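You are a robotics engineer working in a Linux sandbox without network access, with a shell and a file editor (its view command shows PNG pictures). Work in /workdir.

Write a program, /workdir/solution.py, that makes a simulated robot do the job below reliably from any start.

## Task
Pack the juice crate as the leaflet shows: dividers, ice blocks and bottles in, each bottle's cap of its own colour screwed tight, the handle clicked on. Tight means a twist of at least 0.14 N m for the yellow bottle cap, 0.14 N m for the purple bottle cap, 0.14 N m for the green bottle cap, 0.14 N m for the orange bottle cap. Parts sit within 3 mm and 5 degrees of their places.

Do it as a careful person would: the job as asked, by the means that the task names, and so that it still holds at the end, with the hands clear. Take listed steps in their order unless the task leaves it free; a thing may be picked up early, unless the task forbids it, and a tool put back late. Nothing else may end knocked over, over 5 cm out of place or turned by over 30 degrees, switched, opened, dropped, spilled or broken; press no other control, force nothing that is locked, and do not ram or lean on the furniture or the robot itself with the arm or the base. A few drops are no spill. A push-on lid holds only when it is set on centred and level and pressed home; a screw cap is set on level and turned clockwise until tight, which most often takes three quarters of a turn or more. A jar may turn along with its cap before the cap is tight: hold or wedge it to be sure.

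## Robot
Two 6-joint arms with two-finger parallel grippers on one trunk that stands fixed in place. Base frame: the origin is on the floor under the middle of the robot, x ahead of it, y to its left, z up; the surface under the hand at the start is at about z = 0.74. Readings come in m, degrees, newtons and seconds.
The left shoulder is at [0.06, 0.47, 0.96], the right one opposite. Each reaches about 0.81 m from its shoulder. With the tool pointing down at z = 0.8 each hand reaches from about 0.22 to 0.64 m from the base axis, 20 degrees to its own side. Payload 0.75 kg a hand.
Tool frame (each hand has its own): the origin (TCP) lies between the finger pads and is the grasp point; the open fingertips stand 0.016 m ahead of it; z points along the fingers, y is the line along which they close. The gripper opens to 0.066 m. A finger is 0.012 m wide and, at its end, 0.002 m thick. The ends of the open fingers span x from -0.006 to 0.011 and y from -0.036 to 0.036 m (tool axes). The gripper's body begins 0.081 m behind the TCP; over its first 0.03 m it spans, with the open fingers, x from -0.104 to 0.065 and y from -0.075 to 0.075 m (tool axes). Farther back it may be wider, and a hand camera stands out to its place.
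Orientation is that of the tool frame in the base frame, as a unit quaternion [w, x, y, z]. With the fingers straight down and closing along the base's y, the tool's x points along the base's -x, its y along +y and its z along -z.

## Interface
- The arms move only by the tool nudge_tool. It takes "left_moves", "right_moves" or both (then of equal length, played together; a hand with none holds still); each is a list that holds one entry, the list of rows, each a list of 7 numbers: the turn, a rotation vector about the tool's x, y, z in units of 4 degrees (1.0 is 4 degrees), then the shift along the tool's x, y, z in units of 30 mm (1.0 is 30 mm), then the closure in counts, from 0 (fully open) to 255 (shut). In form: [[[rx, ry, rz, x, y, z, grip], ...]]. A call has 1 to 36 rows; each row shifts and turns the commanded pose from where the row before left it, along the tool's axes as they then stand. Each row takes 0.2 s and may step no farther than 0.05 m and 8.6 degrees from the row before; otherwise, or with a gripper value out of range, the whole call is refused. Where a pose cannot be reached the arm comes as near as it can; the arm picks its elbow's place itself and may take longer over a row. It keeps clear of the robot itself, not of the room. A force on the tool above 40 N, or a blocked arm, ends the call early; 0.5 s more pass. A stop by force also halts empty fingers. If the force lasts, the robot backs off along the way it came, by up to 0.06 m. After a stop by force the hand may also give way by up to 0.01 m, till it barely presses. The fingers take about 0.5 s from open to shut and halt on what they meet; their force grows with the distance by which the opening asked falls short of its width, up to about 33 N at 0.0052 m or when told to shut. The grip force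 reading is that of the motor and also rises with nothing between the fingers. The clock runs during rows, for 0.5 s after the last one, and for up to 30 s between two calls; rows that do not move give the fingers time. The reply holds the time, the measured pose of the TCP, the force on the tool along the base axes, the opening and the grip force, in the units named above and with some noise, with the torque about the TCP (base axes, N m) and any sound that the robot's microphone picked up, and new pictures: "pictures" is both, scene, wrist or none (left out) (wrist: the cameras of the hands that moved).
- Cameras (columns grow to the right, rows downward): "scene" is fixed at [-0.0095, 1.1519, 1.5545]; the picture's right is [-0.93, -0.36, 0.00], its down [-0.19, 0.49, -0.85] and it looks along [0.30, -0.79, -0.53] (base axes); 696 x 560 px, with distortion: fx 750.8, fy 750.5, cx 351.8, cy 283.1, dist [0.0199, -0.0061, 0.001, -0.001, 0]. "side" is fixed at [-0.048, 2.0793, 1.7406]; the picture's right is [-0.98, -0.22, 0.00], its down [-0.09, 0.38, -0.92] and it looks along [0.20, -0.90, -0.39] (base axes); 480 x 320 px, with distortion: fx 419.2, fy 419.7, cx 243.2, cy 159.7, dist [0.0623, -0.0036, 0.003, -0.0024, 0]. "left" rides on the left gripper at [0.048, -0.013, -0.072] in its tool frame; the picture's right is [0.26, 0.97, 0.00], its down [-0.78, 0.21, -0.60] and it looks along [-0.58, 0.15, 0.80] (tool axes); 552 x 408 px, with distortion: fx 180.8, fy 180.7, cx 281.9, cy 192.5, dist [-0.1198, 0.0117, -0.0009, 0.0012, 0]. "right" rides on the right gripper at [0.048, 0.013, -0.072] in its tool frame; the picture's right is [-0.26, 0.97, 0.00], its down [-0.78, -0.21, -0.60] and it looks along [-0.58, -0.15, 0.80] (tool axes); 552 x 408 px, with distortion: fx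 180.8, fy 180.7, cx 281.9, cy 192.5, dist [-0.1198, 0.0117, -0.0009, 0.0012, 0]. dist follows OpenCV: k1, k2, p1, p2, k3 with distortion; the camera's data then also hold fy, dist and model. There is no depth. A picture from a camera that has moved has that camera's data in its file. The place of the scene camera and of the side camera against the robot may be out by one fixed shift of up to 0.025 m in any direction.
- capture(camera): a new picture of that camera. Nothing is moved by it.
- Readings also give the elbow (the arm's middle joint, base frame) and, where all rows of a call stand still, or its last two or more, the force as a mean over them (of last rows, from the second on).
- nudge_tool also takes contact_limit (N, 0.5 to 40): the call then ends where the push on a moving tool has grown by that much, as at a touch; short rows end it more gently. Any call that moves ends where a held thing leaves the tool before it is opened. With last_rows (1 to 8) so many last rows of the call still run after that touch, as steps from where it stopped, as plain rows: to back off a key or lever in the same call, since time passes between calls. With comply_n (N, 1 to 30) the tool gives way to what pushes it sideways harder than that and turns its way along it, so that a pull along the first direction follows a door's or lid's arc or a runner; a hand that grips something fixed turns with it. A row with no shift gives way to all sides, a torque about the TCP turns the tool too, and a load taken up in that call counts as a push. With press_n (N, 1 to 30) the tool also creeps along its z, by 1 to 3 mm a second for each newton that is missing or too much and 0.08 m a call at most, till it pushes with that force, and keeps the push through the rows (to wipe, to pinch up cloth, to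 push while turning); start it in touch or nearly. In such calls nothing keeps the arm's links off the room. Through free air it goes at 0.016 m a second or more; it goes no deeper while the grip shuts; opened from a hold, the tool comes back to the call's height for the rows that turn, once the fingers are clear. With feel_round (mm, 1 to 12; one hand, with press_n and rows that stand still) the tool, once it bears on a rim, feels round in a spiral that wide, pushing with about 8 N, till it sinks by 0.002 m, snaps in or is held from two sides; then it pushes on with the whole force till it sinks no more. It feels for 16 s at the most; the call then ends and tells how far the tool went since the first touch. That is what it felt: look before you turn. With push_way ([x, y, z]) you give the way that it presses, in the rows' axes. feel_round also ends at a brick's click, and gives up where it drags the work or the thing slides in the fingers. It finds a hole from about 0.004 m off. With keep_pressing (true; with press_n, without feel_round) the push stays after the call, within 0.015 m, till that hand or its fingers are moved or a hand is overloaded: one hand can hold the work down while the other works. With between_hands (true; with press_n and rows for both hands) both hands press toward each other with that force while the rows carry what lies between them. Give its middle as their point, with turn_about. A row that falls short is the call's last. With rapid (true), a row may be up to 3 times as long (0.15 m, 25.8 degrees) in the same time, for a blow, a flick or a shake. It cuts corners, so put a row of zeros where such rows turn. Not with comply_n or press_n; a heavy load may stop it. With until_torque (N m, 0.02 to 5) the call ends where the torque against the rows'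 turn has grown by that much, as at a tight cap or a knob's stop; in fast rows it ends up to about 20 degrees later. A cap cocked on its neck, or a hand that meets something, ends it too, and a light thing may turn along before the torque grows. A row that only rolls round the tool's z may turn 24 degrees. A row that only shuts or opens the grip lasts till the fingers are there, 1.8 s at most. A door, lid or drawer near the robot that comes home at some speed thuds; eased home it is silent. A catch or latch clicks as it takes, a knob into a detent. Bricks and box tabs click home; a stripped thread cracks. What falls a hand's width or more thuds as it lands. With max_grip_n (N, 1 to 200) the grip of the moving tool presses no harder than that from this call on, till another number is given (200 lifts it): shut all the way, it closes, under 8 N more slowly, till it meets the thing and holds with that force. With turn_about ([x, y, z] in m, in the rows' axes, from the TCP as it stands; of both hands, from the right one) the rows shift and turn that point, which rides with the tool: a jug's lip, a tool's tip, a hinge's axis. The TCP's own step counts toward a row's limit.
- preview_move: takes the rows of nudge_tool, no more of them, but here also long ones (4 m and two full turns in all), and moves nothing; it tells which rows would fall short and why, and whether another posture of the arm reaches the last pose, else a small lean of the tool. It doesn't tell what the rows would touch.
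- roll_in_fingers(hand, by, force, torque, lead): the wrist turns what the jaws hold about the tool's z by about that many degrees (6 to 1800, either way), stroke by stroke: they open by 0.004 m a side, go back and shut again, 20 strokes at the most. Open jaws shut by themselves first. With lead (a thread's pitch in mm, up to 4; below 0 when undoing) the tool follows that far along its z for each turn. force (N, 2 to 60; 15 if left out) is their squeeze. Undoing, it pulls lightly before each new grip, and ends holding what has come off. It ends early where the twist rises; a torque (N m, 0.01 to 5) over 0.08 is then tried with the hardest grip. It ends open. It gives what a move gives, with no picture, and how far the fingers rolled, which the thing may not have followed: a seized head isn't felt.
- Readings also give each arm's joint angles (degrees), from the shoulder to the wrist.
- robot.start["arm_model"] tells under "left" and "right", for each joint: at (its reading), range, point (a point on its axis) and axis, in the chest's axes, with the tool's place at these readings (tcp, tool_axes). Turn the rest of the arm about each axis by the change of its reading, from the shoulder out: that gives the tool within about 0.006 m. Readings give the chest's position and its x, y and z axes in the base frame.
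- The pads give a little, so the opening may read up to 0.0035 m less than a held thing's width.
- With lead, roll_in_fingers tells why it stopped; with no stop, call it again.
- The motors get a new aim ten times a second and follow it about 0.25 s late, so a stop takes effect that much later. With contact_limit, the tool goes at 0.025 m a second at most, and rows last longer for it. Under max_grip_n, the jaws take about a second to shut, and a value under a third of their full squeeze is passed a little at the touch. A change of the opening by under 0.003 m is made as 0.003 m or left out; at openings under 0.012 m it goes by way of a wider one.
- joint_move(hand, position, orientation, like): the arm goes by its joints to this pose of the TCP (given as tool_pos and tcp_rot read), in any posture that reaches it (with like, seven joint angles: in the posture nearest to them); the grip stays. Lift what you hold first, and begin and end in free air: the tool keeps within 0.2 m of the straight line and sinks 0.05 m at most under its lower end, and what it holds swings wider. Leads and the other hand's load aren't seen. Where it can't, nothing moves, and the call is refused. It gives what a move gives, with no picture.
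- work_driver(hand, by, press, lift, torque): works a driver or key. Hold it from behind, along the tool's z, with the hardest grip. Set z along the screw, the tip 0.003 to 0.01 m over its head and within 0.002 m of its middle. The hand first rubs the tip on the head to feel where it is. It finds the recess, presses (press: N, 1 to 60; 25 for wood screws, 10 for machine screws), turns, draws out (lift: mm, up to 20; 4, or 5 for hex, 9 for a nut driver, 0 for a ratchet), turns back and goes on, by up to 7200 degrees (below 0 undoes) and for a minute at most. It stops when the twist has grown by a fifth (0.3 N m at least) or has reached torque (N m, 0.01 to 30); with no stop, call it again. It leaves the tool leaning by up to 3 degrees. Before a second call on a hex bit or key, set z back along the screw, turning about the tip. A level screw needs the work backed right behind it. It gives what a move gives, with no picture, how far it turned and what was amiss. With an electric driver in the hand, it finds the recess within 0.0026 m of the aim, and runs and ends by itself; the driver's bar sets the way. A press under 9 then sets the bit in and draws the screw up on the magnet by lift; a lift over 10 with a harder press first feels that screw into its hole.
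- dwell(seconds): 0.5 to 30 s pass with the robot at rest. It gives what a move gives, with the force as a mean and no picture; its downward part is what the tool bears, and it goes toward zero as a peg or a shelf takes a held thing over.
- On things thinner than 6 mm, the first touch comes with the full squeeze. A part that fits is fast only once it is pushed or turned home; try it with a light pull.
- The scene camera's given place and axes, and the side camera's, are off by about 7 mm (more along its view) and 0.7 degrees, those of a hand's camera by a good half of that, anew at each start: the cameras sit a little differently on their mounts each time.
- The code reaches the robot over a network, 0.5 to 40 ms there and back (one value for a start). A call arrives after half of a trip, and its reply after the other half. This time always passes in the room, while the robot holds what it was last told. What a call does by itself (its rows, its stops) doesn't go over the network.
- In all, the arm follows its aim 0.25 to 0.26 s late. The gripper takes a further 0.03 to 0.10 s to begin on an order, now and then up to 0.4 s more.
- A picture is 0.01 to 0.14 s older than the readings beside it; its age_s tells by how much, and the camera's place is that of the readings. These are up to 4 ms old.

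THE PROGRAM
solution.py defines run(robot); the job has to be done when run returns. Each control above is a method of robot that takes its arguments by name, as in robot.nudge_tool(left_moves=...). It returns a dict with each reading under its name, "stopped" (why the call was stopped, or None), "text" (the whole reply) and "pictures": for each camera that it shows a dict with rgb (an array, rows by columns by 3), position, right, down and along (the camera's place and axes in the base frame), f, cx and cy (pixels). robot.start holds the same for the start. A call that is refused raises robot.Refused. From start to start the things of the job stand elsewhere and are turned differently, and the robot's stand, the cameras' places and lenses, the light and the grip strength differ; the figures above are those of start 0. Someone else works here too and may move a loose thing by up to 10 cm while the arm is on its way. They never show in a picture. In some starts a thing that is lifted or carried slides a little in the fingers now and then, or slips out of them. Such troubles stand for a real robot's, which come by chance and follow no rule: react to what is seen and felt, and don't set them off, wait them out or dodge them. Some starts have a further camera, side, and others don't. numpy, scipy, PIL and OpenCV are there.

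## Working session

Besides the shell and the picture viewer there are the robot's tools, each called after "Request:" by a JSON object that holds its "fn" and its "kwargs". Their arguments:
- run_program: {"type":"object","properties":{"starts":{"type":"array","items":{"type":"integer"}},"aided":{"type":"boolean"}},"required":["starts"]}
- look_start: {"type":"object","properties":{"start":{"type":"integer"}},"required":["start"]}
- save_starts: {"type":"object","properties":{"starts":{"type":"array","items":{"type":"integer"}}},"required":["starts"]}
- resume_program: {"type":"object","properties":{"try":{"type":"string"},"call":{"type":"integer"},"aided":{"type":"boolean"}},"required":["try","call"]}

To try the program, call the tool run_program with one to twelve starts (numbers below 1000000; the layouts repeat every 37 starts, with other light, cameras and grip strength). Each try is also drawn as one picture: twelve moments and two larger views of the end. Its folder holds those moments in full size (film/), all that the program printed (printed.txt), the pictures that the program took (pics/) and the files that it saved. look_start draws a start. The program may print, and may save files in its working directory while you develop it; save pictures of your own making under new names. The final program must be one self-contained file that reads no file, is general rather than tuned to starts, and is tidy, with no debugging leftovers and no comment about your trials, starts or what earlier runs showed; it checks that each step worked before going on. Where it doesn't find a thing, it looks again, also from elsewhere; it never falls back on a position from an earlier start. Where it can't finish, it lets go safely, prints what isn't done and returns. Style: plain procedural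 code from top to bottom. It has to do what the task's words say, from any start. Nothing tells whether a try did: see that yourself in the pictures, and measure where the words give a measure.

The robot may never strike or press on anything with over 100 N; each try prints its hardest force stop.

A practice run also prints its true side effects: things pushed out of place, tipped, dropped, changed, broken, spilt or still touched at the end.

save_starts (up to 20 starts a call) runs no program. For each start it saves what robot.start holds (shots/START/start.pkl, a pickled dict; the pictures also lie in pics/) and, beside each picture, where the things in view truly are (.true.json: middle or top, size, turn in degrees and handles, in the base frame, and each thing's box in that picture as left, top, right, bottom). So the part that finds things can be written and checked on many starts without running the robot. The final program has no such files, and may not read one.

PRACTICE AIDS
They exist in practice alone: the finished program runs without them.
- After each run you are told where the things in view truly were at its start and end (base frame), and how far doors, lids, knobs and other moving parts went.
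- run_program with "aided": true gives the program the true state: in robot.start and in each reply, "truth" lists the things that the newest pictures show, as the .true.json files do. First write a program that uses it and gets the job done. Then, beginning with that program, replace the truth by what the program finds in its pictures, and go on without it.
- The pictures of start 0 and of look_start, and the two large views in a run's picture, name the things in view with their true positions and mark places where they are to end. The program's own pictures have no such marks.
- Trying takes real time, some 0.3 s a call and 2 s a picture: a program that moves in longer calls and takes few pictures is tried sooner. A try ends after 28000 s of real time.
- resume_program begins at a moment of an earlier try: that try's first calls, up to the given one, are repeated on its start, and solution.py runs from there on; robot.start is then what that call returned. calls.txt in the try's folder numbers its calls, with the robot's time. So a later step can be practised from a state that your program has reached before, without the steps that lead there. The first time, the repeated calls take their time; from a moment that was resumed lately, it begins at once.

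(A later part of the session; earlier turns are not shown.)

View /workdir/runs/036_start36/film.png

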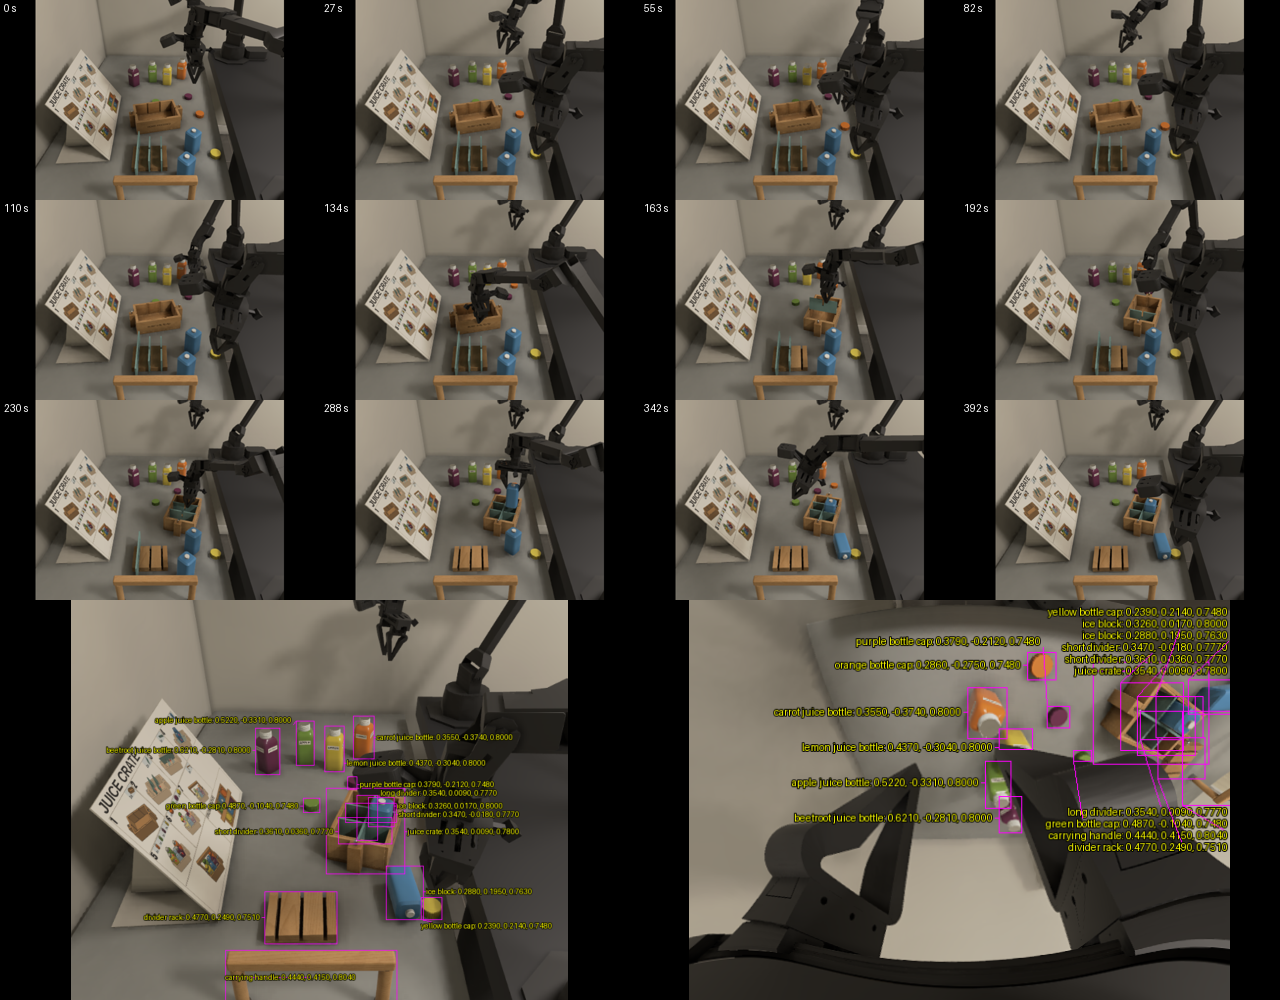

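```bash
cd /workdir; awk '{ if (1) print }' runs/036_start36/calls.txt | cut -c1-170 | awk 'NR>0' | grep -n "" | sed -n 1,3p; wc -l runs/036_start36/calls.txt; tail -75 runs/036_start36/calls.txt | cut -c1-150; ls runs/036_start36/pics | grep png | tail -30; cat dev/cs.py; wc -l dev/src/*
```

```text
1:1 1.8 s nudge_tool
2:2 3.4 s nudge_tool
3:3 6.7 s nudge_tool
150 runs/036_start36/calls.txt
76 205.3 s nudge_tool
77 209.3 s nudge_tool
78 210.8 s nudge_tool
79 212.5 s nudge_tool
80 213.5 s nudge_tool
81 214.4 s nudge_tool
82 215.6 s nudge_tool
83 216.9 s nudge_tool
84 221.9 s nudge_tool
85 223.5 s nudge_tool
86 224.6 s nudge_tool
87 225.4 s nudge_tool
88 230.3 s nudge_tool
89 231.6 s nudge_tool
90 232.7 s nudge_tool
91 234.3 s nudge_tool
92 239.6 s nudge_tool
93 241.2 s nudge_tool
94 243.0 s nudge_tool
95 244.1 s nudge_tool
96 245.3 s nudge_tool
97 246.6 s nudge_tool
98 252.0 s nudge_tool
99 253.3 s nudge_tool
100 254.4 s nudge_tool
101 255.4 s nudge_tool
102 256.3 s nudge_tool
103 257.1 s nudge_tool
104 261.7 s nudge_tool
105 262.9 s nudge_tool
106 264.1 s nudge_tool
107 265.6 s nudge_tool
108 271.5 s nudge_tool
109 272.8 s nudge_tool
110 274.9 s nudge_tool
111 276.0 s nudge_tool
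112 277.0 s nudge_tool
113 277.9 s nudge_tool
114 279.1 s nudge_tool
115 280.7 s nudge_tool
116 282.1 s nudge_tool
117 288.4 s nudge_tool
118 289.8 s nudge_tool
119 290.9 s nudge_tool
120 291.7 s nudge_tool
121 296.1 s nudge_tool
122 297.4 s nudge_tool
123 298.4 s nudge_tool
124 299.9 s nudge_tool
125 303.6 s nudge_tool
126 304.9 s nudge_tool
127 307.1 s nudge_tool
128 308.2 s nudge_tool
129 309.2 s nudge_tool
130 310.5 s nudge_tool
131 311.9 s nudge_tool
132 315.3 s nudge_tool
133 316.4 s nudge_tool
134 319.2 s nudge_tool
135 322.7 s nudge_tool
136 327.1 s nudge_tool
137 330.9 s nudge_tool
138 334.5 s nudge_tool
139 338.2 s nudge_tool
140 341.8 s nudge_tool
141 345.7 s nudge_tool
142 349.9 s nudge_tool
143 353.6 s nudge_tool
144 356.3 s nudge_tool
145 359.9 s nudge_tool
146 363.8 s nudge_tool
147 366.7 s nudge_tool
148 370.4 s nudge_tool
149 387.9 s nudge_tool
150 391.6 s nudge_tool
117_left.png
118_left.png
123_left.png
124_left.png
130_left.png
131_left.png
134_left.png
135_left.png
137_left.png
144_left.png
145_left.png
149_left.png
150_left.png
153_left.png
154_left.png
155_left.png
161_left.png
162_left.png
164_left.png
165_left.png
168_right.png
169_right.png
171_left.png
173_left.png
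174_left.png
175_left.png
177_right.png
179_right.png
180_right.png
181_right.png
import sys,cv2,numpy as np,glob
run,lo,hi,scale,cols=sys.argv[1],int(sys.argv[2]),int(sys.argv[3]),float(sys.argv[4]),int(sys.argv[5])
ims=[]
for f in sorted(glob.glob('/workdir/runs/%s/pics/*.png'%run)):
    n=int(f.split('/')[-1].split('_')[0])
    if lo<=n<=hi:
        im=cv2.imread(f); im=np.clip(im*1.5,0,255).astype(np.uint8)
        im=cv2.resize(im[:330,100:480],None,fx=scale,fy=scale,interpolation=cv2.INTER_AREA); cv2.putText(im,f.split('/')[-1][:-4],(4,14),0,0.5,(0,255,255),1); ims.append(im)
while len(ims)%cols: ims.append(ims[0]*0)
cv2.imwrite('/workdir/v/a.png',np.vstack([np.hstack(ims[i:i+cols]) for i in range(0,len(ims),cols)]))
   119 dev/src/10_geom.py
   127 dev/src/15_shapes.py
   187 dev/src/20_see.py
   532 dev/src/25_things.py
   187 dev/src/30_arms.py
    97 dev/src/40_survey.py
   365 dev/src/50_plan.py
   307 dev/src/60_moves.py
   365 dev/src/70_job.py
    91 dev/src/80_run.py
    45 dev/src/99_dev.py
  2422 total
```

View /workdir/runs/036_start114/film.png

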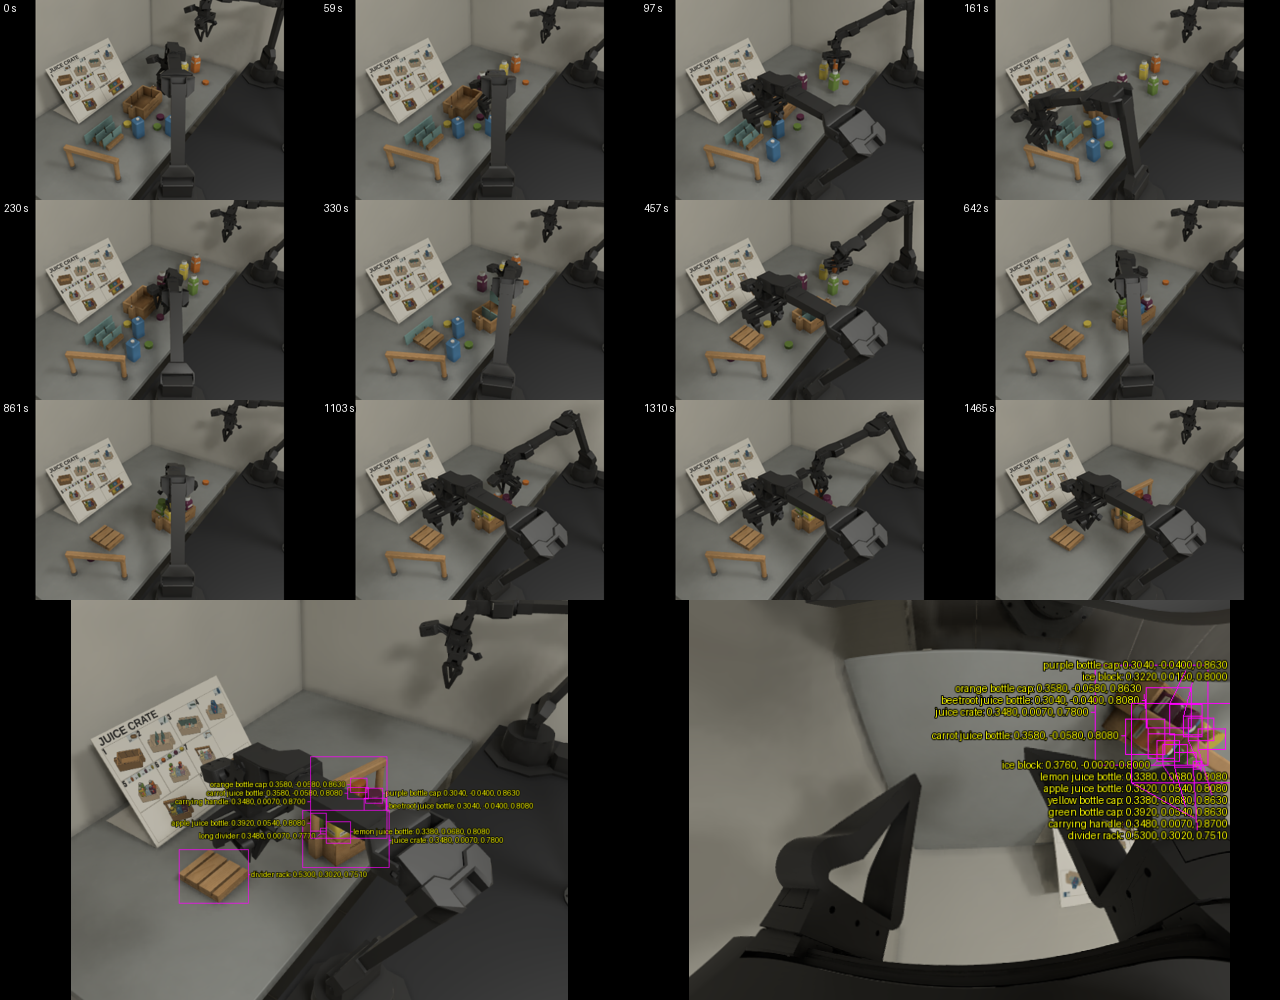

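```bash
cd /workdir; ls runs/036_start36/pics | grep png | tr '\n' ' '; python dev/cs.py 036_start36 144 181 0.75 4
```

```text
000_left.png 000_right.png 000_scene.png 000_side.png 001_left.png 002_left.png 003_left.png 005_left.png 006_left.png 008_left.png 009_right.png 011_right.png 012_right.png 014_right.png 015_right.png 017_right.png 018_right.png 021_right.png 023_right.png 026_left.png 027_left.png 030_right.png 032_right.png 033_right.png 035_right.png 043_right.png 044_right.png 048_right.png 051_left.png 053_left.png 061_left.png 062_left.png 064_left.png 069_left.png 071_left.png 076_left.png 077_left.png 080_left.png 083_right.png 085_right.png 092_right.png 094_right.png 097_right.png 100_left.png 101_left.png 106_left.png 108_left.png 111_left.png 112_left.png 116_left.png 117_left.png 118_left.png 123_left.png 124_left.png 130_left.png 131_left.png 134_left.png 135_left.png 137_left.png 144_left.png 145_left.png 149_left.png 150_left.png 153_left.png 154_left.png 155_left.png 161_left.png 162_left.png 164_left.png 165_left.png 168_right.png 169_right.png 171_left.png 173_left.png 174_left.png 175_left.png 177_right.png 179_right.png 180_right.png 181_right.png 
```

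View /workdir/v/a.png

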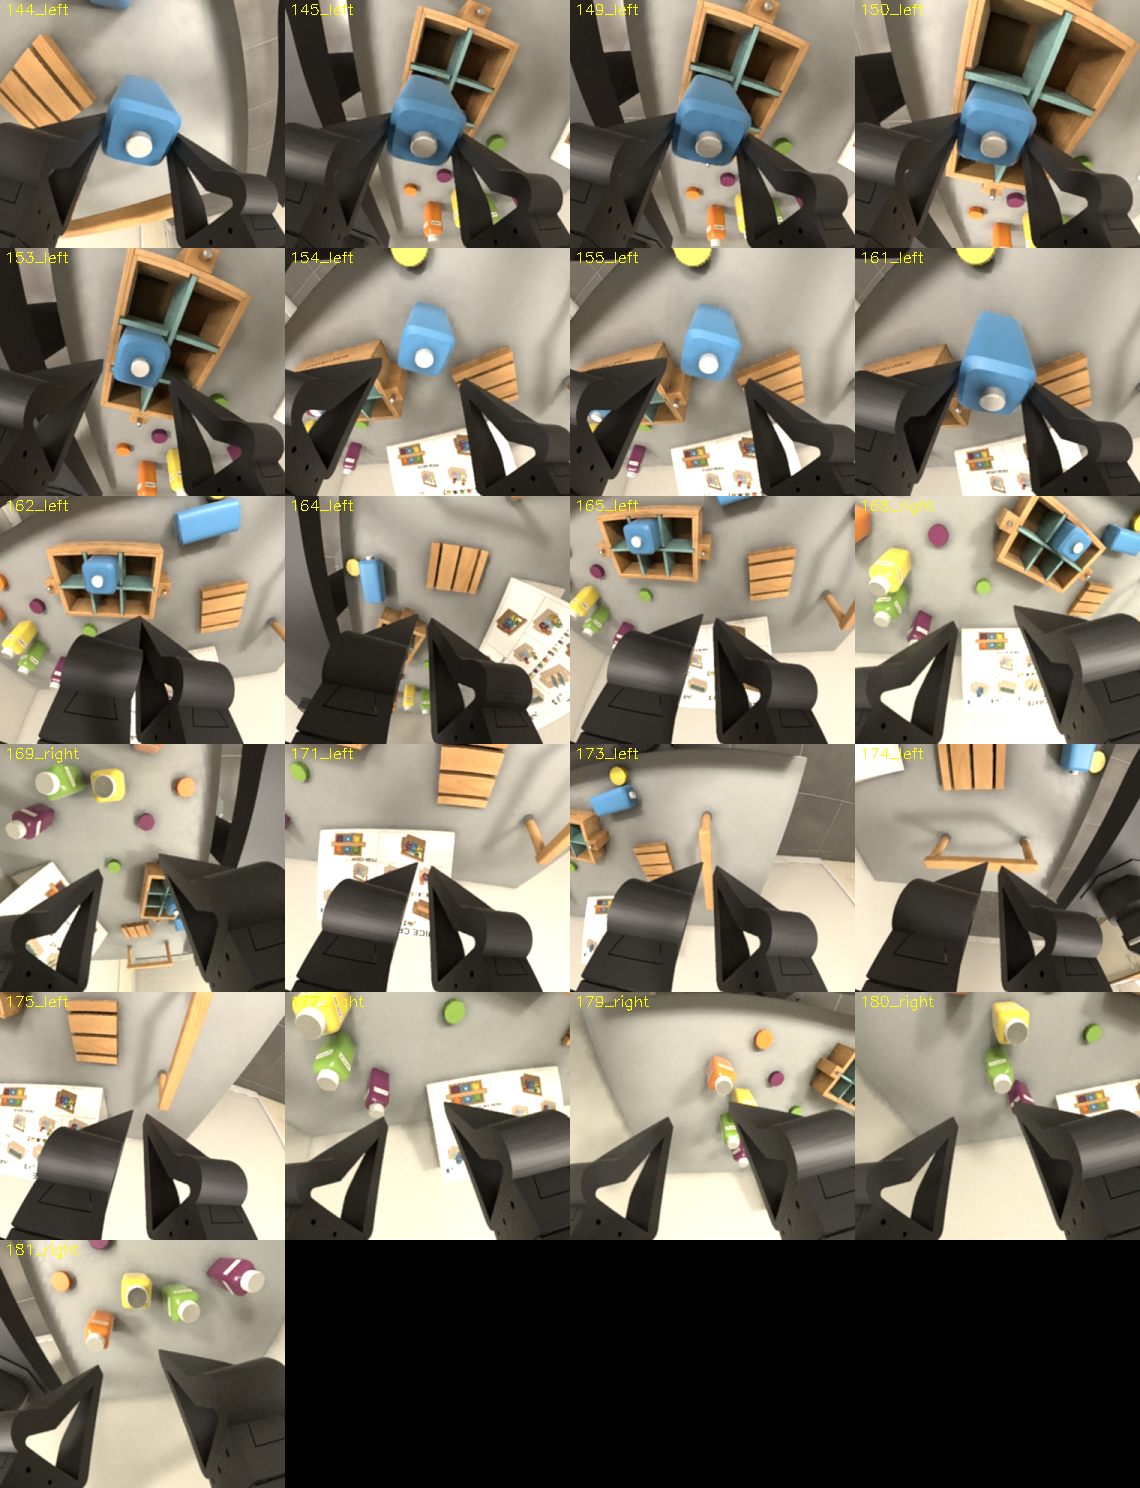

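```bash
cd /workdir/dev; cat src/60_moves.py
```

```text
# ---------------------------------------------------------------- looking while at work

SLIDING = spread((0, 2, 0), (1.5, 0, 1.5))
IN_HAND = SLIDING + spread((0.6, 0, 0.8), (0, 0.3, 0))


def observe(hand, reply=None, subject=None):
    """Take in a picture, and look in it for whatever is no longer where it was. The subject is measured afresh."""
    reply = reply or nudge(hand, rest(1), True)
    subject = subject and lineage(subject)[-1]
    if subject:
        loosen(subject, looseness(subject))
    view = view_of(hand, reply)
    covariance, errors = WORLD['covariance'].copy(), [other['errors'].copy() for other in HANDS.values()]
    places = [thing['local'] for thing in THINGS.values()]
    measure(view)
    gone = [thing for thing in loose_parts() if not is_lost(thing)
            and (missed(thing) or thing is subject and thing['expected'] > 12 and not seen(thing))]
    if gone:
        note('gone', [(thing['name'], '%.2f %.2f %.0f' % (thing['support'], thing['filled'], thing['expected'])) for thing in gone])
        WORLD['covariance'] = covariance
        for other, earlier in zip(HANDS.values(), errors):
            other['errors'] = earlier
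        for thing, place in zip(THINGS.values(), places):
            thing.update(local=place, lost=thing['lost'] or any(thing is other for other in gone))
        refresh()
        view = view_of(hand, reply)
        measure(view)
    for thing in loose_parts():
        if is_lost(thing) and detect(thing, [view]):
            measure(view)
            widen_depth(thing)
    if hand['held'] and not other_hand(hand)['watching']:
        recheck_hold(hand, view)
    return view


def in_hand(hand, covariance, where):
    """How a thing at a pose may shift and turn, for a covariance about the pads."""
    return respread(covariance, inverse(hand['pose'] @ pose(PAD)) @ where)


def recheck_hold(hand, view):
    """See whether what a hand holds has slid down in the fingers or, seen from the side, has swung between the pads."""
    thing, pads = hand['held'], hand['pose'] @ pose(PAD)
    if view['hand'] is hand:
        drops = (0.002,) if thing['support'] > 0.7 else (0.002, 0.008, 0.015)
        starts = [raised(thing['pose'], -drop) for drop in drops]
    else:
        starts = [pads @ pose((0, 0, 0), turn(ACROSS, swing)) @ inverse(pads) @ thing['pose'] for swing in (-7, 0, 7)]
    best = second_opinion(thing, view, starts, in_hand(hand, SLIDING * 9, thing['pose']))
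    distance, angle = apart(best['pose'], thing['pose'])
    if best['sharpness'] > max(thing['sharpness'] + 0.07, 0.5) and (distance > 0.0015 or angle > 2):
        note('SLID', thing['name'], thing['sharpness'], best['sharpness'], twist_of(inverse(thing['pose']) @ best['pose']) * ([57.3] * 3 + [1e3] * 3))
        thing['local'] = inverse(hand['pose']) @ best['pose']
        loosen(thing, in_hand(hand, SLIDING, thing['pose']))
        refresh()
        measure(view)


def other_hand(hand):
    return next(other for other in HANDS.values() if other is not hand)


def post_watch(hand, target):
    """Bring the other hand's camera to where it sees from the side what a hand will hold at a pose."""
    watcher, thing = other_hand(hand), hand['held']
    body = apply(target, outline(thing))
    middle = (body.mean(0) + body[np.linalg.norm(body - watcher['shoulder'], axis=1).argmin()]) / 2
    middle[2] = max(target[2, 3] - 0.02, TABLE + 0.05)
    tools = np.array([pose(middle, pointing(heading, tilt)) @ pose((-0.045, 0, -distance))
                      for heading in ALL_ROUND for tilt in (45, 55, 65) for distance in (0.12, 0.15, 0.18)])
    points = carried(tools, hand_points(OPENING))
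    busy = np.vstack([body, apply(hand['pose'], hand_points(OPENING)), apply(tool_for(thing, target), HAND_BODY)])
    gaps = np.min([*(gap_to(other, points) for other in obstacles()), leaflet_gap(points) + 0.04,
                   stand_gap(points), points[..., 0].min(1) - 0.07,
                   [np.linalg.norm(some[:, None] - busy, axis=2).min() - 0.03 for some in points]], 0)
    costs = (effort(watcher, tools) + np.where(gaps < 0.025, np.inf, 0)
             + 10 * np.linalg.norm(tools[:, :3, 3] - middle, axis=1)
             + 6 * (1 - np.abs(tools[:, :3, 2] @ hand['pose'][:3, 1]))
             + 20 * np.maximum(hand['side'] * (carried(tools, HAND_BODY)[..., 1].mean(1) - middle[1]) + 0.08, 0))
    for i in np.flatnonzero(np.isfinite(costs)):
        eye = apply(tools[i], watcher['mount'][:3, 3])
        costs[i] += 12 * np.mean(cast(eye, body[::3], obstacles())[0] < 1)
    note('watch', costs.min(), tools[costs.argmin()][:3, 3] * 1e3, tools[costs.argmin()][:3, 2])
    if np.isfinite(costs.min()):
        watcher['opening'] = OPENING
        travel(watcher, tools[costs.argmin()])
        watcher['watching'] = True


def observe_held(hand, reply=None):
    """Look at what a hand holds. If the other hand is watching, it tells how the thing has slid between the pads."""
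    observe(hand, reply)
    if other_hand(hand)['watching']:
        loosen(hand['held'], in_hand(hand, SLIDING * 2, hand['held']['pose']))
        view = observe(other_hand(hand))
        if hand['held']['kind'] == 'bottle':
            recheck_hold(hand, view)


def look_for(thing):
    """Look for a thing that is lost, first from near where it was."""
    places = [(hand, lookout(hand, *place)) for hand in HANDS.values() if not hand['held'] for place in LOOKOUTS]
    if thing['pose'] is not None:
        places.sort(key=lambda place: np.linalg.norm(apply(place[1], (-0.05, 0, 0.25)) - thing['pose'][:3, 3]))
    views = []
    for hand, tool in places:
        if not is_lost(thing):
            return
        clear_the_way(hand)
        views.append(observe(hand, travel(hand, tool, True)))
    if is_lost(thing) and detect(thing, views):
        widen_depth(thing)


def search(thing):
    look_for(lineage(thing)[-1])
    if is_lost(thing):
        raise Trouble('the %s is nowhere to be seen' % thing['name'])


# ---------------------------------------------------------------- taking and leaving things

def move(hand, tools, picture=False, **options):
    """Follow poses, and notice if what the hand holds slips out."""
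    reply = follow(hand, tools, picture, 1, **options)
    check_hold(hand)
    return reply


def check_hold(hand):
    thing = hand['held']
    if thing and hand['width'] < hand['held_width'] - max(0.003, hand['held_width'] / 5):
        lose(thing)
        hand.update(held=None, load=0)
        note('SLIPPED', thing['name'], hand['pose'][:3, 3] * 1e3)
        raise Trouble('the %s has slipped out' % thing['name'])


def travel(hand, goal, picture=False):
    hand['watching'] = False
    reply = move(hand, route(hand, goal), picture)
    if reply['stopped']:
        note(reply['stopped'])
        raise Trouble('the %s arm was stopped on its way' % hand['name'])
    return reply


def rise(hand, height, picture=False):
    return move(hand, within_reach(hand, line(hand['pose'], raised(hand['pose'], height), 0.012)), picture)


def clear_the_way(hand):
    """Take the other hand to its own side."""
    other = other_hand(hand)
    home = lookout(other, *LOOKOUTS[-1])
    if apart(other['pose'], home)[0] > 0.05:
        travel(other, home)


def reach_for(hand, thing, hold):
    """Bring the open fingers round a thing, once two pictures agree on where it is."""
    clear_the_way(hand)
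    hand['opening'] = min(hold['width'] + 0.018, OPENING)
    planned, root = thing['pose'], lineage(thing)[-1]
    view = observe(hand, travel(hand, raised(planned @ hold['tool'], HOVER), True), thing)
    if not is_lost(thing):
        recheck_turn(thing, view)
    for _ in range(3):
        before = thing['pose']
        distance, angle = apart(planned, before)
        angle = tilt_of(inverse(planned) @ before) if thing['kind'] == 'cap' else angle
        note('reach', thing['name'], hand['name'], 'support', thing['support'], thing['expected'], 'off', distance * 1e3, angle)
        if is_lost(thing) or distance > 0.02 or angle > 12:
            raise Trouble('the %s is not where it was' % thing['name'])
        height = top_of(thing) + 0.01 - (before @ hold['tool'])[2, 3] + FINGERTIP
        above = raised(before @ hold['tool'], min(height, HOVER))
        observe(hand, move(hand, line(hand['pose'], above, 0.01), True), thing)
        if seen(thing) and apart(before, thing['pose'])[0] < 0.003:
            break
    else:
        lose(thing if seen(root) else root)
        raise failure(before @ hold['tool'], 'the %s cannot be made out' % thing['name'])
    goal = thing['pose'] @ hold['tool']
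    settle(hand, pose((*goal[:2, 3], hand['pose'][2, 3]), goal[:3, :3]), 0.003, 2)
    for height in (0.01, 0.0015):
        reply = move(hand, line(hand['pose'], raised(goal, height), 0.008), contact_limit=20)
        if reply['stopped']:
            raise failure(goal, 'the fingers have met something beside the %s' % thing['name'])
    note('down', twist_of(inverse(goal) @ hand['pose'])[3:] * 1e3)
    settle(hand, goal, 0.0015, 3)
    if apart(hand['pose'], goal)[0] > 0.006:
        raise failure(goal, 'the fingers do not come round the %s' % thing['name'])


def grip(hand, thing, hold):
    """Shut the fingers on a thing, and give the thing's pose as the pads have squared it."""
    set_grip(hand, 0)
    note('grip', hand['width'] * 1e3, twist_of(inverse(thing['pose'] @ hold['tool']) @ hand['pose'])[3:] * 1e3)
    if not -0.0045 < hand['width'] - hold['width'] < 0.003 or hand['width'] < 0.0015:
        set_grip(hand, min(hold['width'] + 0.018, OPENING))
        raise failure(hand['pose'], 'the fingers have missed the %s' % thing['name'])
    hand['held_width'] = hand['width']
    off = twist_of(inverse(thing['pose'] @ hold['tool']) @ hand['pose']) * (0, 1, 0, 1, 0, 1)
    return hand['pose'] @ inverse(hold['tool'] @ twisted(off))


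def take(hand, thing, hold):
    """Pick a thing up and see how it sits in the fingers."""
    reach_for(hand, thing, hold)
    where = grip(hand, thing, hold)
    covariance = in_hand(hand, IN_HAND, where) + spread((0, 0, 3 * (thing['kind'] == 'bottle')), 0)
    put(thing, where, hand, covariance, in_hand(hand, SLIDING / 4, where) + covariance / 50)
    hand.update(held=thing, load=thing['mass'])
    observe(hand, rise(hand, 0.03, True))
    note('lifted', thing['support'], thing['expected'], twist_of(hold['tool'] @ thing['local']) * ([57.3] * 3 + [1e3] * 3))


def tool_for(thing, where):
    """The tool pose that has a held thing at a pose."""
    return where @ inverse(thing['local'])


def draw_back(hand, thing):
    """Lift the open hand off a thing. If the picture shows it caught on a finger, set it back and open wider."""
    low = hand['pose']
    for _ in range(3):
        reply = rise(hand, HOVER, True)
        view = view_of(hand, reply)
        resting, caught = (second_opinion(thing, view, [shift @ thing['pose']], spread(3, 3))['sharpness']
                           for shift in (np.eye(4), hand['pose'] @ inverse(low)))
        if caught < resting + 0.25:
            return reply
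        note('CAUGHT', thing['name'], resting, caught)
        move(hand, line(hand['pose'], low, 0.005), contact_limit=12)
        set_grip(hand, min(hand['opening'] + 0.009, OPENING))
    raise Trouble('the %s clings to the fingers' % thing['name'])


def let_go(hand, where, parent, covariance, wander=RESTING):
    """Open the fingers, leave the held thing at a pose, draw back and look."""
    thing = hand['held']
    hand.update(held=None, load=0)
    set_grip(hand, min(hand['held_width'] + 0.009, OPENING))
    put(thing, where, parent, covariance, wander)
    if thing['kind'] == 'handle' and not parent and tilt_of(hand['pose']) < 150:
        move(hand, line(hand['pose'], hand['pose'] @ pose((0, 0, -HOVER)), 0.012))
    return observe(hand, draw_back(hand, thing))


def put_down(hand, target):
    thing = hand['held']
    observe(hand, travel(hand, raised(tool_for(thing, target), 0.025), True))
    move(hand, line(hand['pose'], raised(tool_for(thing, target), -0.002), 0.005), contact_limit=12)
    note('put down', thing['name'], (thing['pose'][:3, 3] - target[:3, 3]) * 1e3, tilt_of(thing['pose']))
    where = grounded(thing, thing['pose'])
    let_go(hand, where, None, level(LOOSE, where))


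def set_aside(thing, avoid=(), depth=0):
    """Stand a thing on a free spot that is within easy reach."""
    for _ in range(6):
        search(thing)
        plan = aside_plan(thing, avoid)
        if plan is None or depth > 2:
            break
        note('aside', thing['name'], plan['hand']['name'], plan['cost'], plan['target'][:2, 3], [b['name'] for b in plan['blockers']])
        if plan['blockers']:
            set_aside(plan['blockers'][0], [*avoid, *zones_of(thing, plan)], depth + 1)
            continue
        take(plan['hand'], thing, plan['hold'])
        put_down(plan['hand'], plan['target'])
        if not has_fallen(thing):
            return
    raise Trouble('there is no way to set the %s aside' % thing['name'])


def slide(thing, part, targets, costs, staying=()):
    """Draw a thing over the table, by a part of it, to the best of the targets. What is in its way is set aside
    first, but for the things named as staying."""
    for _ in range(8):
        plan = best_slide(thing, part, targets, costs)
        if plan is None:
            break
        hand, target = plan['hand'], plan['target']
        note('slide', thing['name'], hand['name'], plan['cost'], target[:2, 3], yaw_of(thing['pose']), yaw_of(target), [b['name'] for b in plan['blockers']])
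        blockers = [other for other in plan['blockers'] + caps_beside(thing, target) if other['name'] not in staying]
        if blockers:
            targets, costs = [target], [0]
            path = slide_path(thing['pose'], target)[::-2]
            tool = inverse(thing['pose']) @ part['pose'] @ plan['hold']['tool']
            set_aside(blockers[0], [dict(thing, pose=step) for step in path] + [zone(step @ tool) for step in path])
            continue
        reach_for(hand, part, plan['hold'])
        if thing['home'] is None:
            thing['home'] = thing['pose']
        tool = inverse(grip(hand, part, plan['hold']) @ inverse(part['pose']) @ thing['pose']) @ hand['pose']
        move(hand, list(raised(slide_path(thing['pose'], target)[1:] @ tool, 0.001)))
        put(thing, upright(hand['pose'] @ inverse(tool)), None, LOOSE * 4)
        set_grip(hand, plan['hold']['width'] + 0.012)
        observe(hand, rise(hand, HOVER, True))
        note('slid', (thing['pose'][:2, 3] - target[:2, 3]) * 1e3, wrap(yaw_of(thing['pose']) - yaw_of(target)), thing['support'])
        return
    raise Trouble('there is no way to move the %s' % thing['name'])
```

```bash
cd /workdir/dev; cat src/50_plan.py
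```

```text
# ---------------------------------------------------------------- keeping clear

STAND_CORNER = (0.19, 0.85)    # the x of the front and the z of the top of the robot's stand


def lattice(xs, ys, zs):
    return np.stack(np.meshgrid(xs, ys, zs), -1).reshape(-1, 3) * 1e-3


HAND_BODY = np.vstack([lattice((-34, 0, 34), np.linspace(-78, 78, 9), [-67]),
                       lattice((48, 68), (-30, 0, 30), (-63, -95)),
                       lattice((-55, -82, -110), (-34, 0, 34), (-85, -150)),
                       lattice((-42, 42), (-42, 42), (-160, -240))])


def hand_points(opening):
    """Points all over a hand, in the tool's frame."""
    points = [HAND_BODY]
    for z in (16, 8, 0, -9, -18, -27, -36, -45, -55):
        back, front, inner, outer = [np.interp(z, (-55, -36, 16), ends)
                                     for ends in ((-27, -21, -1.5), (26, 18, 8), (7, 5, 0), (26, 25, 2))]
        ys = opening * 500 + np.linspace(inner, outer, 2 + (z < -10))
        points.append(lattice((back, (back + front) / 2, front), np.r_[-ys, ys], [z]))
    return np.vstack(points)


def block_gaps(thing, points):
    """For each of a thing's upright blocks, how far points lie beside it and over it."""
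    frame, blocks = upright(thing['pose'], thing['pose'][2, 3]), np.array(thing['blocks']) * 1e-3
    if tilt_of(thing['pose']) > 20:
        body = apply(thing['pose'], outline(thing))
        middle, size, yaw = cv2.minAreaRect(body[:, :2].astype(np.float32))
        frame, blocks = standing(*middle, yaw, 0), [(0, 0, size[0] / 2, size[1] / 2, 0, body[:, 2].max())]
    local = apply(inverse(frame), points)
    for x, y, half_length, half_width, radius, top in blocks:
        along = np.abs(local[..., 0] - x) - half_length + radius
        across = np.abs(local[..., 1] - y) - half_width + radius
        aside = np.hypot(np.maximum(along, 0), np.maximum(across, 0)) + np.minimum(np.maximum(along, across), 0)
        yield aside - radius, local[..., 2] - top


def gap_to(thing, points):
    """How far each set of points stays from a thing."""
    return np.min([np.maximum(aside, over).min(-1) for aside, over in block_gaps(thing, points)], 0)


def stand_gap(points):
    """How far each set of points stays from the robot's stand."""
    return np.max(points[..., ::2] - STAND_CORNER, -1).min(-1)


def leaflet_gap(points):
    """How far each set of points stays from the space behind the parts, where the leaflet may lean."""
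    depth = np.interp(points[..., 1], GRID[0, :, 1], WORLD['depth'])
    return (depth + 0.45 * (points[..., 2] - TABLE) - points[..., 0]).min(-1)


def inland(points):
    """How far each set of points stays inside the part of the table that is known to be there."""
    right, left = WORLD['sides']
    return np.min([points[..., 0] - WORLD['edge'] - 0.02, points[..., 1] - right, left - points[..., 1]], 0).min(-1)


def obstacles(without=None):
    """The things that stand about, but for one and all that rides on it."""
    return [thing for thing in known() if 'joints' not in lineage(thing)[-1] and not rides_on(thing, without)]


def zone(where):
    """A patch of the table that a hand will need."""
    return dict(kind='zone', pose=standing(*where[:2, 3], 0), blocks=[(0, 0, 85, 85, 85, 100)])


def can_set_aside(thing):
    return thing['parent'] is None and thing['kind'] not in ('crate', 'rack')


def caps_beside(thing, where):
    """Caps that would lie so close to the crate at a pose that they could not be taken once it is full."""
    return [cap for cap in obstacles(thing) if thing['kind'] == 'crate' and cap['kind'] == 'cap' and not is_lost(cap)
            and gap_to(dict(thing, pose=where), cap['pose'][None, :3, 3]) < 0.06]


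def top_of(thing):
    return apply(thing['pose'], thing['shape']['points'])[:, 2].max()


def crowding(points, things):
    """The cost of having sets of points among things, and for each set the things that would have to go first."""
    cost = (4 * ramp(leaflet_gap(points), 0, -0.02) + 2 * ramp(stand_gap(points), 0.02, 0)
            + np.where((leaflet_gap(points) < -0.035) | (stand_gap(points) < -0.002), np.inf, 0))
    blockers = [[] for _ in points]
    for thing in things:
        gap = gap_to(thing, points) - 0.004 * (thing['kind'] == 'crate')
        if can_set_aside(thing):
            cost += 1.5 * ramp(gap, 0.02, 0.005) + 4 * (gap < 0.005)
            for i in np.flatnonzero(gap < 0.005):
                blockers[i].append(thing)
        else:
            cost += ramp(gap, 0.008, 0.001) + np.where(gap < 0.001, np.inf, 0)
    return cost, blockers


def failure(tool, reason):
    """Trouble at a tool pose, which later plans are to keep away from."""
    WORLD['failures'].append(tool)
    return Trouble(reason)


def within_reach(hand, tools):
    """Tool poses, drawn in toward the shoulder as far as the arm needs."""
    tools = np.array(tools)
    wrists = tools[:, :3, 3] - HAND_LENGTH * tools[:, :3, 2] - hand['shoulder']
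    allowed = np.sqrt(np.maximum(0.596 ** 2 - wrists[:, 2] ** 2, 0.01))
    excess = np.maximum(np.linalg.norm(wrists[:, :2], axis=1) - allowed, 0)
    tools[:, :2, 3] -= unit(wrists[:, :2]) * excess[:, None]
    return tools


def lifted_clear(tools, points, margin):
    """Tool poses, each raised till the hand's points pass over the table and the things by a margin."""
    swept = carried(tools, points)
    lifts = [(margin - over - 2 * np.maximum(aside - margin, 0)).max(1)
             for thing in obstacles() for aside, over in block_gaps(thing, swept)]
    lifts = np.max([*lifts, TABLE + 0.025 - swept[..., 2].min(1), np.zeros(len(tools))], 0)
    return [raised(tool, lifts[max(i - 1, 0):i + 2].max()) for i, tool in enumerate(tools)]


def drop_risk(load):
    """How much harm a slip would do at each step of a way: from high up, on to a thing, or off the table."""
    height = load[..., 2].min(1) - TABLE
    beside = np.min([aside.min(1) for thing in obstacles() for aside, _ in block_gaps(thing, load)], 0)
    return 2 * height + 0.5 * ramp(beside, 0.03, 0) + (0.1 + 3 * height) * ramp(inland(load), 0.07, -0.02)


def courses(hand, goal):
    """Ways to a tool pose, with their costs: turning either way round, bowed aside with a load, or with each joint
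    turning evenly, which always leads there but tilts the tool on the way."""
    start = hand['pose']
    sideways = np.cross(goal[:3, 3] - start[:3, 3], UP)
    for spins, bow in product((0, -1, 1), (0, -0.15, 0.15, -0.35, 0.35) if hand['held'] else (0,)):
        course = np.array([start] + line(start, goal, 0.02, spins))
        course[:, :3, 3] += bow * np.outer(np.sin(np.linspace(0, np.pi, len(course))), sideways)
        if np.abs(np.diff(arm_joints(hand, within_reach(hand, course))[:, 5])).max() < 180:
            yield course, 0
    ends = arm_joints(hand, np.array([start, goal]))
    yield np.array([joint_frames(hand, joints)[-1] for joints in np.linspace(*ends, 30)]), 30


def route(hand, goal):
    """A way to a tool pose that keeps well clear. What the hand holds goes low, and round things if it can."""
    start, held = hand['pose'], hand['held']
    load = apply(held['local'], outline(held)) if held else np.zeros((0, 3))
    points = np.vstack([hand_points(max(hand['width'], hand['opening'])), load])
    now = np.clip(arm_joints(hand, start), LOWEST, HIGHEST)
    best, best_cost = None, np.inf
    for (course, cost), margin in product(courses(hand, goal), (0.028, 0.06)):
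        if held:
            course[:, 2, 3] = min(start[2, 3], goal[2, 3])
        stops = [start, *lifted_clear(course, points, margin), goal]
        tools = [tool for before, after in zip(stops, stops[1:]) if max(apart(before, after)) > 1e-3
                 for tool in line(before, after, 0.025)]
        tools = within_reach(hand, tools or [goal])
        joints = np.vstack([now, arm_joints(hand, tools)])
        if np.any((joints < LOWEST - 6) | (joints > HIGHEST + 6)) or np.abs(np.diff(joints, axis=0)).max() > 50:
            continue
        swept = carried(tools, points)
        gaps = np.min([*(gap_to(thing, swept) for thing in obstacles()), stand_gap(swept) + 0.015], 0)
        cost += np.sum(0.05 + ramp(gaps, 0.028, 0) ** 2 + 30 * ramp(gaps, 0.006, -0.01)
                       + ramp(leaflet_gap(swept), 0.01, -0.03) + (drop_risk(carried(tools, load)) if held else 0))
        if cost < best_cost:
            best, best_cost = tools, cost
    if best is None:
        raise failure(goal, 'the %s arm finds no way' % hand['name'])
    return list(best)


# ---------------------------------------------------------------- choosing how to take a thing

PAD = np.array([0.003, 0, 0.0095])
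HOVER = 0.045
ALL_ROUND, LENGTHWISE, CROSSWISE = range(0, 360, 15), (0, 180), (90, 270)

# For each kind: where the pads may take it (mm), the headings of the tool, the width there (mm), and a cost.
HOLDS = dict(
    crate=[((x, y, 54), LENGTHWISE, 10, abs(x) / 60) for x in (-62, -45, -12, 0, 12, 45, 62) for y in (-59.6, 59.6)]
    + [((x, y, 54), CROSSWISE, 10, 1.5) for x in (-88.2, 88.2) for y in (-34, 34)]
    + [((x, 0, 57), LENGTHWISE, 27.6, 1.5) for x in (-108, 108)],
    short=[((x, 0, 49), LENGTHWISE, 5.1, abs(x) / 20) for x in (-26, -12, 12, 26)],
    long=[((x, 0, 49), LENGTHWISE, 5.1, abs(x) / 20) for x in (-10, 0, 10)],
    ice=[((0, 0, 80), LENGTHWISE + CROSSWISE, 47, 0)],
    bottle=[((0, 0, 114), ALL_ROUND, 32, 0), ((0, 0, 75), LENGTHWISE + CROSSWISE, 48, 3)],
    cap=[((0, 0, 10.5), ALL_ROUND, 39.2, 0)],
    handle=[((x, 0, 117), LENGTHWISE, 21.6, abs(x) / 10) for x in (-15, 0, 15)]
    + [((x, 0, 65), CROSSWISE, 19.6, 8) for x in (-104, 104)])


def holds_of(thing):
    """The ways to take a thing, coming down on it: the tool's pose in the thing's frame, the width between the pads,
    and a cost. An ice block that lies on a corner is taken across its corners."""
    ways, tilts, heights = HOLDS[thing['kind']], {tilt: (tilt / 30) ** 2 for tilt in (0, 10, 20, 30, 38, 45, 51)}, [0]
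    if has_fallen(thing):
        ways = ways + [((0, 0, 80), range(45, 360, 90), 58, 3)] * (thing['kind'] == 'ice')
        tilts, heights = {side * tilt: 0 for side in (-1, 1) for tilt in (0, 20, 39, 45, 51, 70, 90)}, [0, 0.015, 0.03]
    end = upended(thing) if tilt_of(thing['pose']) > 135 else np.eye(4)
    holds = [dict(tool=end @ pose(np.array(point) * 1e-3, pointing(heading, tilt)) @ pose(-PAD), width=width * 1e-3,
                  cost=cost + tilts[tilt] + 6 * (has_fallen(thing) and headings is ALL_ROUND))
             for point, headings, width, cost in ways for heading in headings for tilt in tilts]
    points = open_hands([hold['tool'] for hold in holds], holds, 0.008)
    points = np.hstack([points + height * thing['pose'][2, :3] for height in heights])
    inside = [np.all(points @ solid['normals'].T < solid['offsets'] + 0.001, -1).any(1)
              for solid in thing['shape']['solids']]
    return [hold for hold, meets in zip(holds, np.any(inside, 0)) if not meets]


def open_hands(tools, holds, room):
    """The points of a hand at each of these holds, with its fingers open by room a side."""
    hands = {width: hand_points(min(width + 2 * room, OPENING)) for width in {hold['width'] for hold in holds}}
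    return np.array([apply(tool, hands[hold['width']]) for tool, hold in zip(tools, holds)])


def hand_cost(tools, holds, room, things):
    """The cost of a hand at each of these holds, and what is in its way. It shuns poses at which it has failed."""
    points = open_hands(tools, holds, room)
    cost, blockers = crowding(points, things)
    for failed in WORLD['failures']:
        distances = np.linalg.norm(carried(tools, HAND_BODY) - apply(failed, HAND_BODY), axis=2).max(1)
        cost += 3 * ramp(distances, 0.12, 0.04)
    return cost + np.where(points[..., 2].min(1) < TABLE + 0.0015, np.inf, 0), blockers


def headroom(thing, target):
    """How far over its target a thing clears all that stands near."""
    body = apply(target, outline(thing)) * (1, 1, 0)
    tops = [top_of(other) for other in obstacles(thing) if gap_to(other, body) < 0.03]
    return max(max(tops, default=0) + 0.015 - target[2, 3], 0.03)


def best_plan(thing, targets, costs=None, start=None):
    """The best hand, hold and target for bringing a thing to one of the targets, or None."""
    holds = holds_of(thing)
    tools = np.array([hold['tool'] for hold in holds])
    picks = (thing['pose'] if start is None else start) @ tools
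    taking, in_way = hand_cost(picks, holds, 0.008, obstacles(thing) if start is None else [])
    taking += [hold['cost'] for hold in holds]
    best = dict(cost=np.inf)
    for target, extra in zip(targets, np.zeros(len(targets)) if costs is None else costs):
        places, rise = target @ tools, headroom(thing, target)
        for hand in HANDS.values():
            cost = (taking + extra + effort(hand, picks) + effort(hand, places)
                    + (effort(hand, raised(picks, HOVER)) + effort(hand, raised(places, rise))) / 4)
            chosen = np.flatnonzero(cost < best['cost'])
            if len(chosen):
                leaving, beside = hand_cost(places[chosen], [holds[i] for i in chosen], 0.004, obstacles(thing))
                i = np.argmin(cost[chosen] + leaving)
                if cost[chosen[i]] + leaving[i] < best['cost']:
                    best = dict(cost=cost[chosen[i]] + leaving[i], hand=hand, hold=holds[chosen[i]], target=target,
                                blockers=in_way[chosen[i]] + beside[i])
    return best if 'hand' in best else None


def best_target(hand, targets, costs=0):
    """The best of the targets for what a hand holds, as it holds it."""
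    tools = np.array(targets).reshape(-1, 4, 4) @ inverse(hand['held']['local'])
    crowded, blockers = crowding(carried(tools, hand_points(hand['width'] + 0.008)), obstacles())
    costs = costs + effort(hand, tools) + crowded + [np.inf if things else 0 for things in blockers]
    if not np.isfinite(costs).any():
        raise Trouble('there is no place for the %s' % hand['held']['name'])
    return targets[costs.argmin()]


def free_spots(thing, avoid=(), stance=np.eye(4)):
    """Poses on the table where a thing stands, or has another stance, free and within easy reach, with their costs."""
    plan = GRID[::3, ::3].reshape(-1, 2)
    plan = plan[(inland(plan[:, None]) > 0) & (plan[:, 0] < 0.58)]
    shoulders = np.array([hand['shoulder'][:2] for hand in HANDS.values()])
    distances = np.linalg.norm(plan[:, None] - shoulders, axis=2)
    body = np.unique(np.round(apply(stance, outline(thing)) * (100, 100, 0)) / 100, axis=0)
    rack = THINGS['rack']
    vacated = [] if rack['home'] is None else [dict(rack, pose=rack['home'])]
    things = [*obstacles(thing), *vacated, *avoid]
    spots, costs = [], []
    for yaw in yaw_of(thing['pose']) + np.arange(0, 360 if tilt_of(thing['pose']) > 8 else thing['period'], 30):
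        points = apply(standing(0, 0, yaw), body) + np.c_[plan, np.zeros(len(plan))][:, None]
        gap = np.min([gap_to(other, points) - 0.04 * (other['kind'] == 'crate') for other in things], 0)
        common = (3 * ramp(gap, 0.07, 0.02) + np.where(gap < 0.015, np.inf, 0)
                  + 3 * np.linalg.norm(plan - thing['pose'][:2, 3], axis=1) + 1.5 * ramp(inland(points), 0.06, 0)
                  + np.where((inland(points) < 0) | (leaflet_gap(points) < 0.02), np.inf, 0))
        for distance in distances.T:
            cost = common + 3 * ramp(distance, 0.45, 0.6) + 3 * ramp(distance, 0.3, 0.2)
            for _ in range(3):
                i = cost.argmin()
                if np.isfinite(cost[i]):
                    spots.append(standing(*plan[i], yaw) @ stance)
                    costs.append(cost[i])
                cost[np.linalg.norm(plan - plan[i], axis=1) < 0.07] = np.inf
    return spots, costs


def righting_costs(thing, spots):
    """How awkward it is to take a thing that lies at each of the spots aslant, so that it can be stood up."""
    holds = [hold for hold in holds_of(dict(thing, pose=spots[0])) if abs(tilt_of(hold['tool']) - 135) < 10]
    tools = np.array([hold['tool'] for hold in holds])
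    return [np.min(hand_cost(spot @ tools, holds, 0.008, obstacles(thing))[0]
                   + [effort(hand, spot @ tools) for hand in HANDS.values()]) for spot in spots]


def aside_plan(thing, avoid):
    """The best plan for standing a thing on a free spot. If it lies so that no hand can stand it up, the plan is to
    lay it down where one can. A cap that is upside down is so stood on its rim."""
    plan = best_plan(thing, *free_spots(thing, avoid))
    if plan or tilt_of(thing['pose']) < 80:
        return plan
    middle = apply(thing['pose'], outline(thing)).mean(0)
    stance, rolls = inverse(standing(*middle[:2], 0)) @ thing['pose'], [0]
    if thing['kind'] == 'cap' and tilt_of(thing['pose']) > 135:
        stance, rolls = pose((0, 0, 0.0196), turn(ACROSS, 90)), range(0, 360, 45)
    spots, costs = free_spots(thing, avoid, stance)
    if not spots:
        return None
    targets = [spot @ standing(0, 0, roll, 0) for spot in spots for roll in rolls]
    return best_plan(thing, targets, np.repeat(np.add(costs, righting_costs(thing, spots)), len(rolls)))


def zones_of(thing, plan):
    """The patches of the table that the hand will need for a plan."""
    return [zone(where @ plan['hold']['tool'] @ pose((0, 0, -back)))
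            for where in (thing['pose'], plan['target']) for back in (0, 0.12)]


def slide_path(start, end):
    """Poses of a thing that slides over the table. It is well under way before it turns."""
    yaw = wrap(yaw_of(end) - yaw_of(start))
    shares = np.linspace(0, 1, 3 + int(max(apart(start, end)[0] / 0.015, abs(yaw) / 4)))
    return np.array([standing(*(start + share * (end - start))[:2, 3], yaw_of(start) + yaw * ramp(share, 0.2, 1))
                     for share in shares])


def best_slide(thing, part, targets, costs):
    """The best hand, hold on a part of it, and target for sliding a thing over the table, or None."""
    holds = holds_of(part)
    tools = inverse(thing['pose']) @ part['pose'] @ np.array([hold['tool'] for hold in holds])
    own = [other for other in known() if rides_on(other, thing) and other is not part]
    taking, in_way = hand_cost(thing['pose'] @ tools, holds, 0.008, obstacles(thing) + own)
    taking += [hold['cost'] for hold in holds]
    body, best = outline(thing), dict(cost=np.inf)
    for i in np.argsort(costs):
        if costs[i] >= best['cost']:
            break
        path = slide_path(thing['pose'], targets[i])
        swept = carried(path[1:], body).reshape(1, -1, 3)
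        sweeping, touched = crowding(swept, obstacles(thing))
        for hand in HANDS.values():
            cost = (costs[i] + sweeping + taking + effort(hand, path[:, None] @ tools).max(0)
                    + effort(hand, raised(path[[0, -1], None] @ tools, HOVER)).sum(0) / 4)
            for k in np.argsort(cost)[:6]:
                if cost[k] < best['cost']:
                    points = carried(path @ tools[k], hand_points(holds[k]['width'] + 0.008))
                    passing, beside = crowding(points.reshape(1, -1, 3), obstacles(thing))
                    if cost[k] + passing[0] < best['cost']:
                        best = dict(cost=cost[k] + passing[0], hand=hand, hold=holds[k], target=targets[i],
                                    blockers=in_way[k] + touched[0] + beside[0])
    return best if 'hand' in best else None
```

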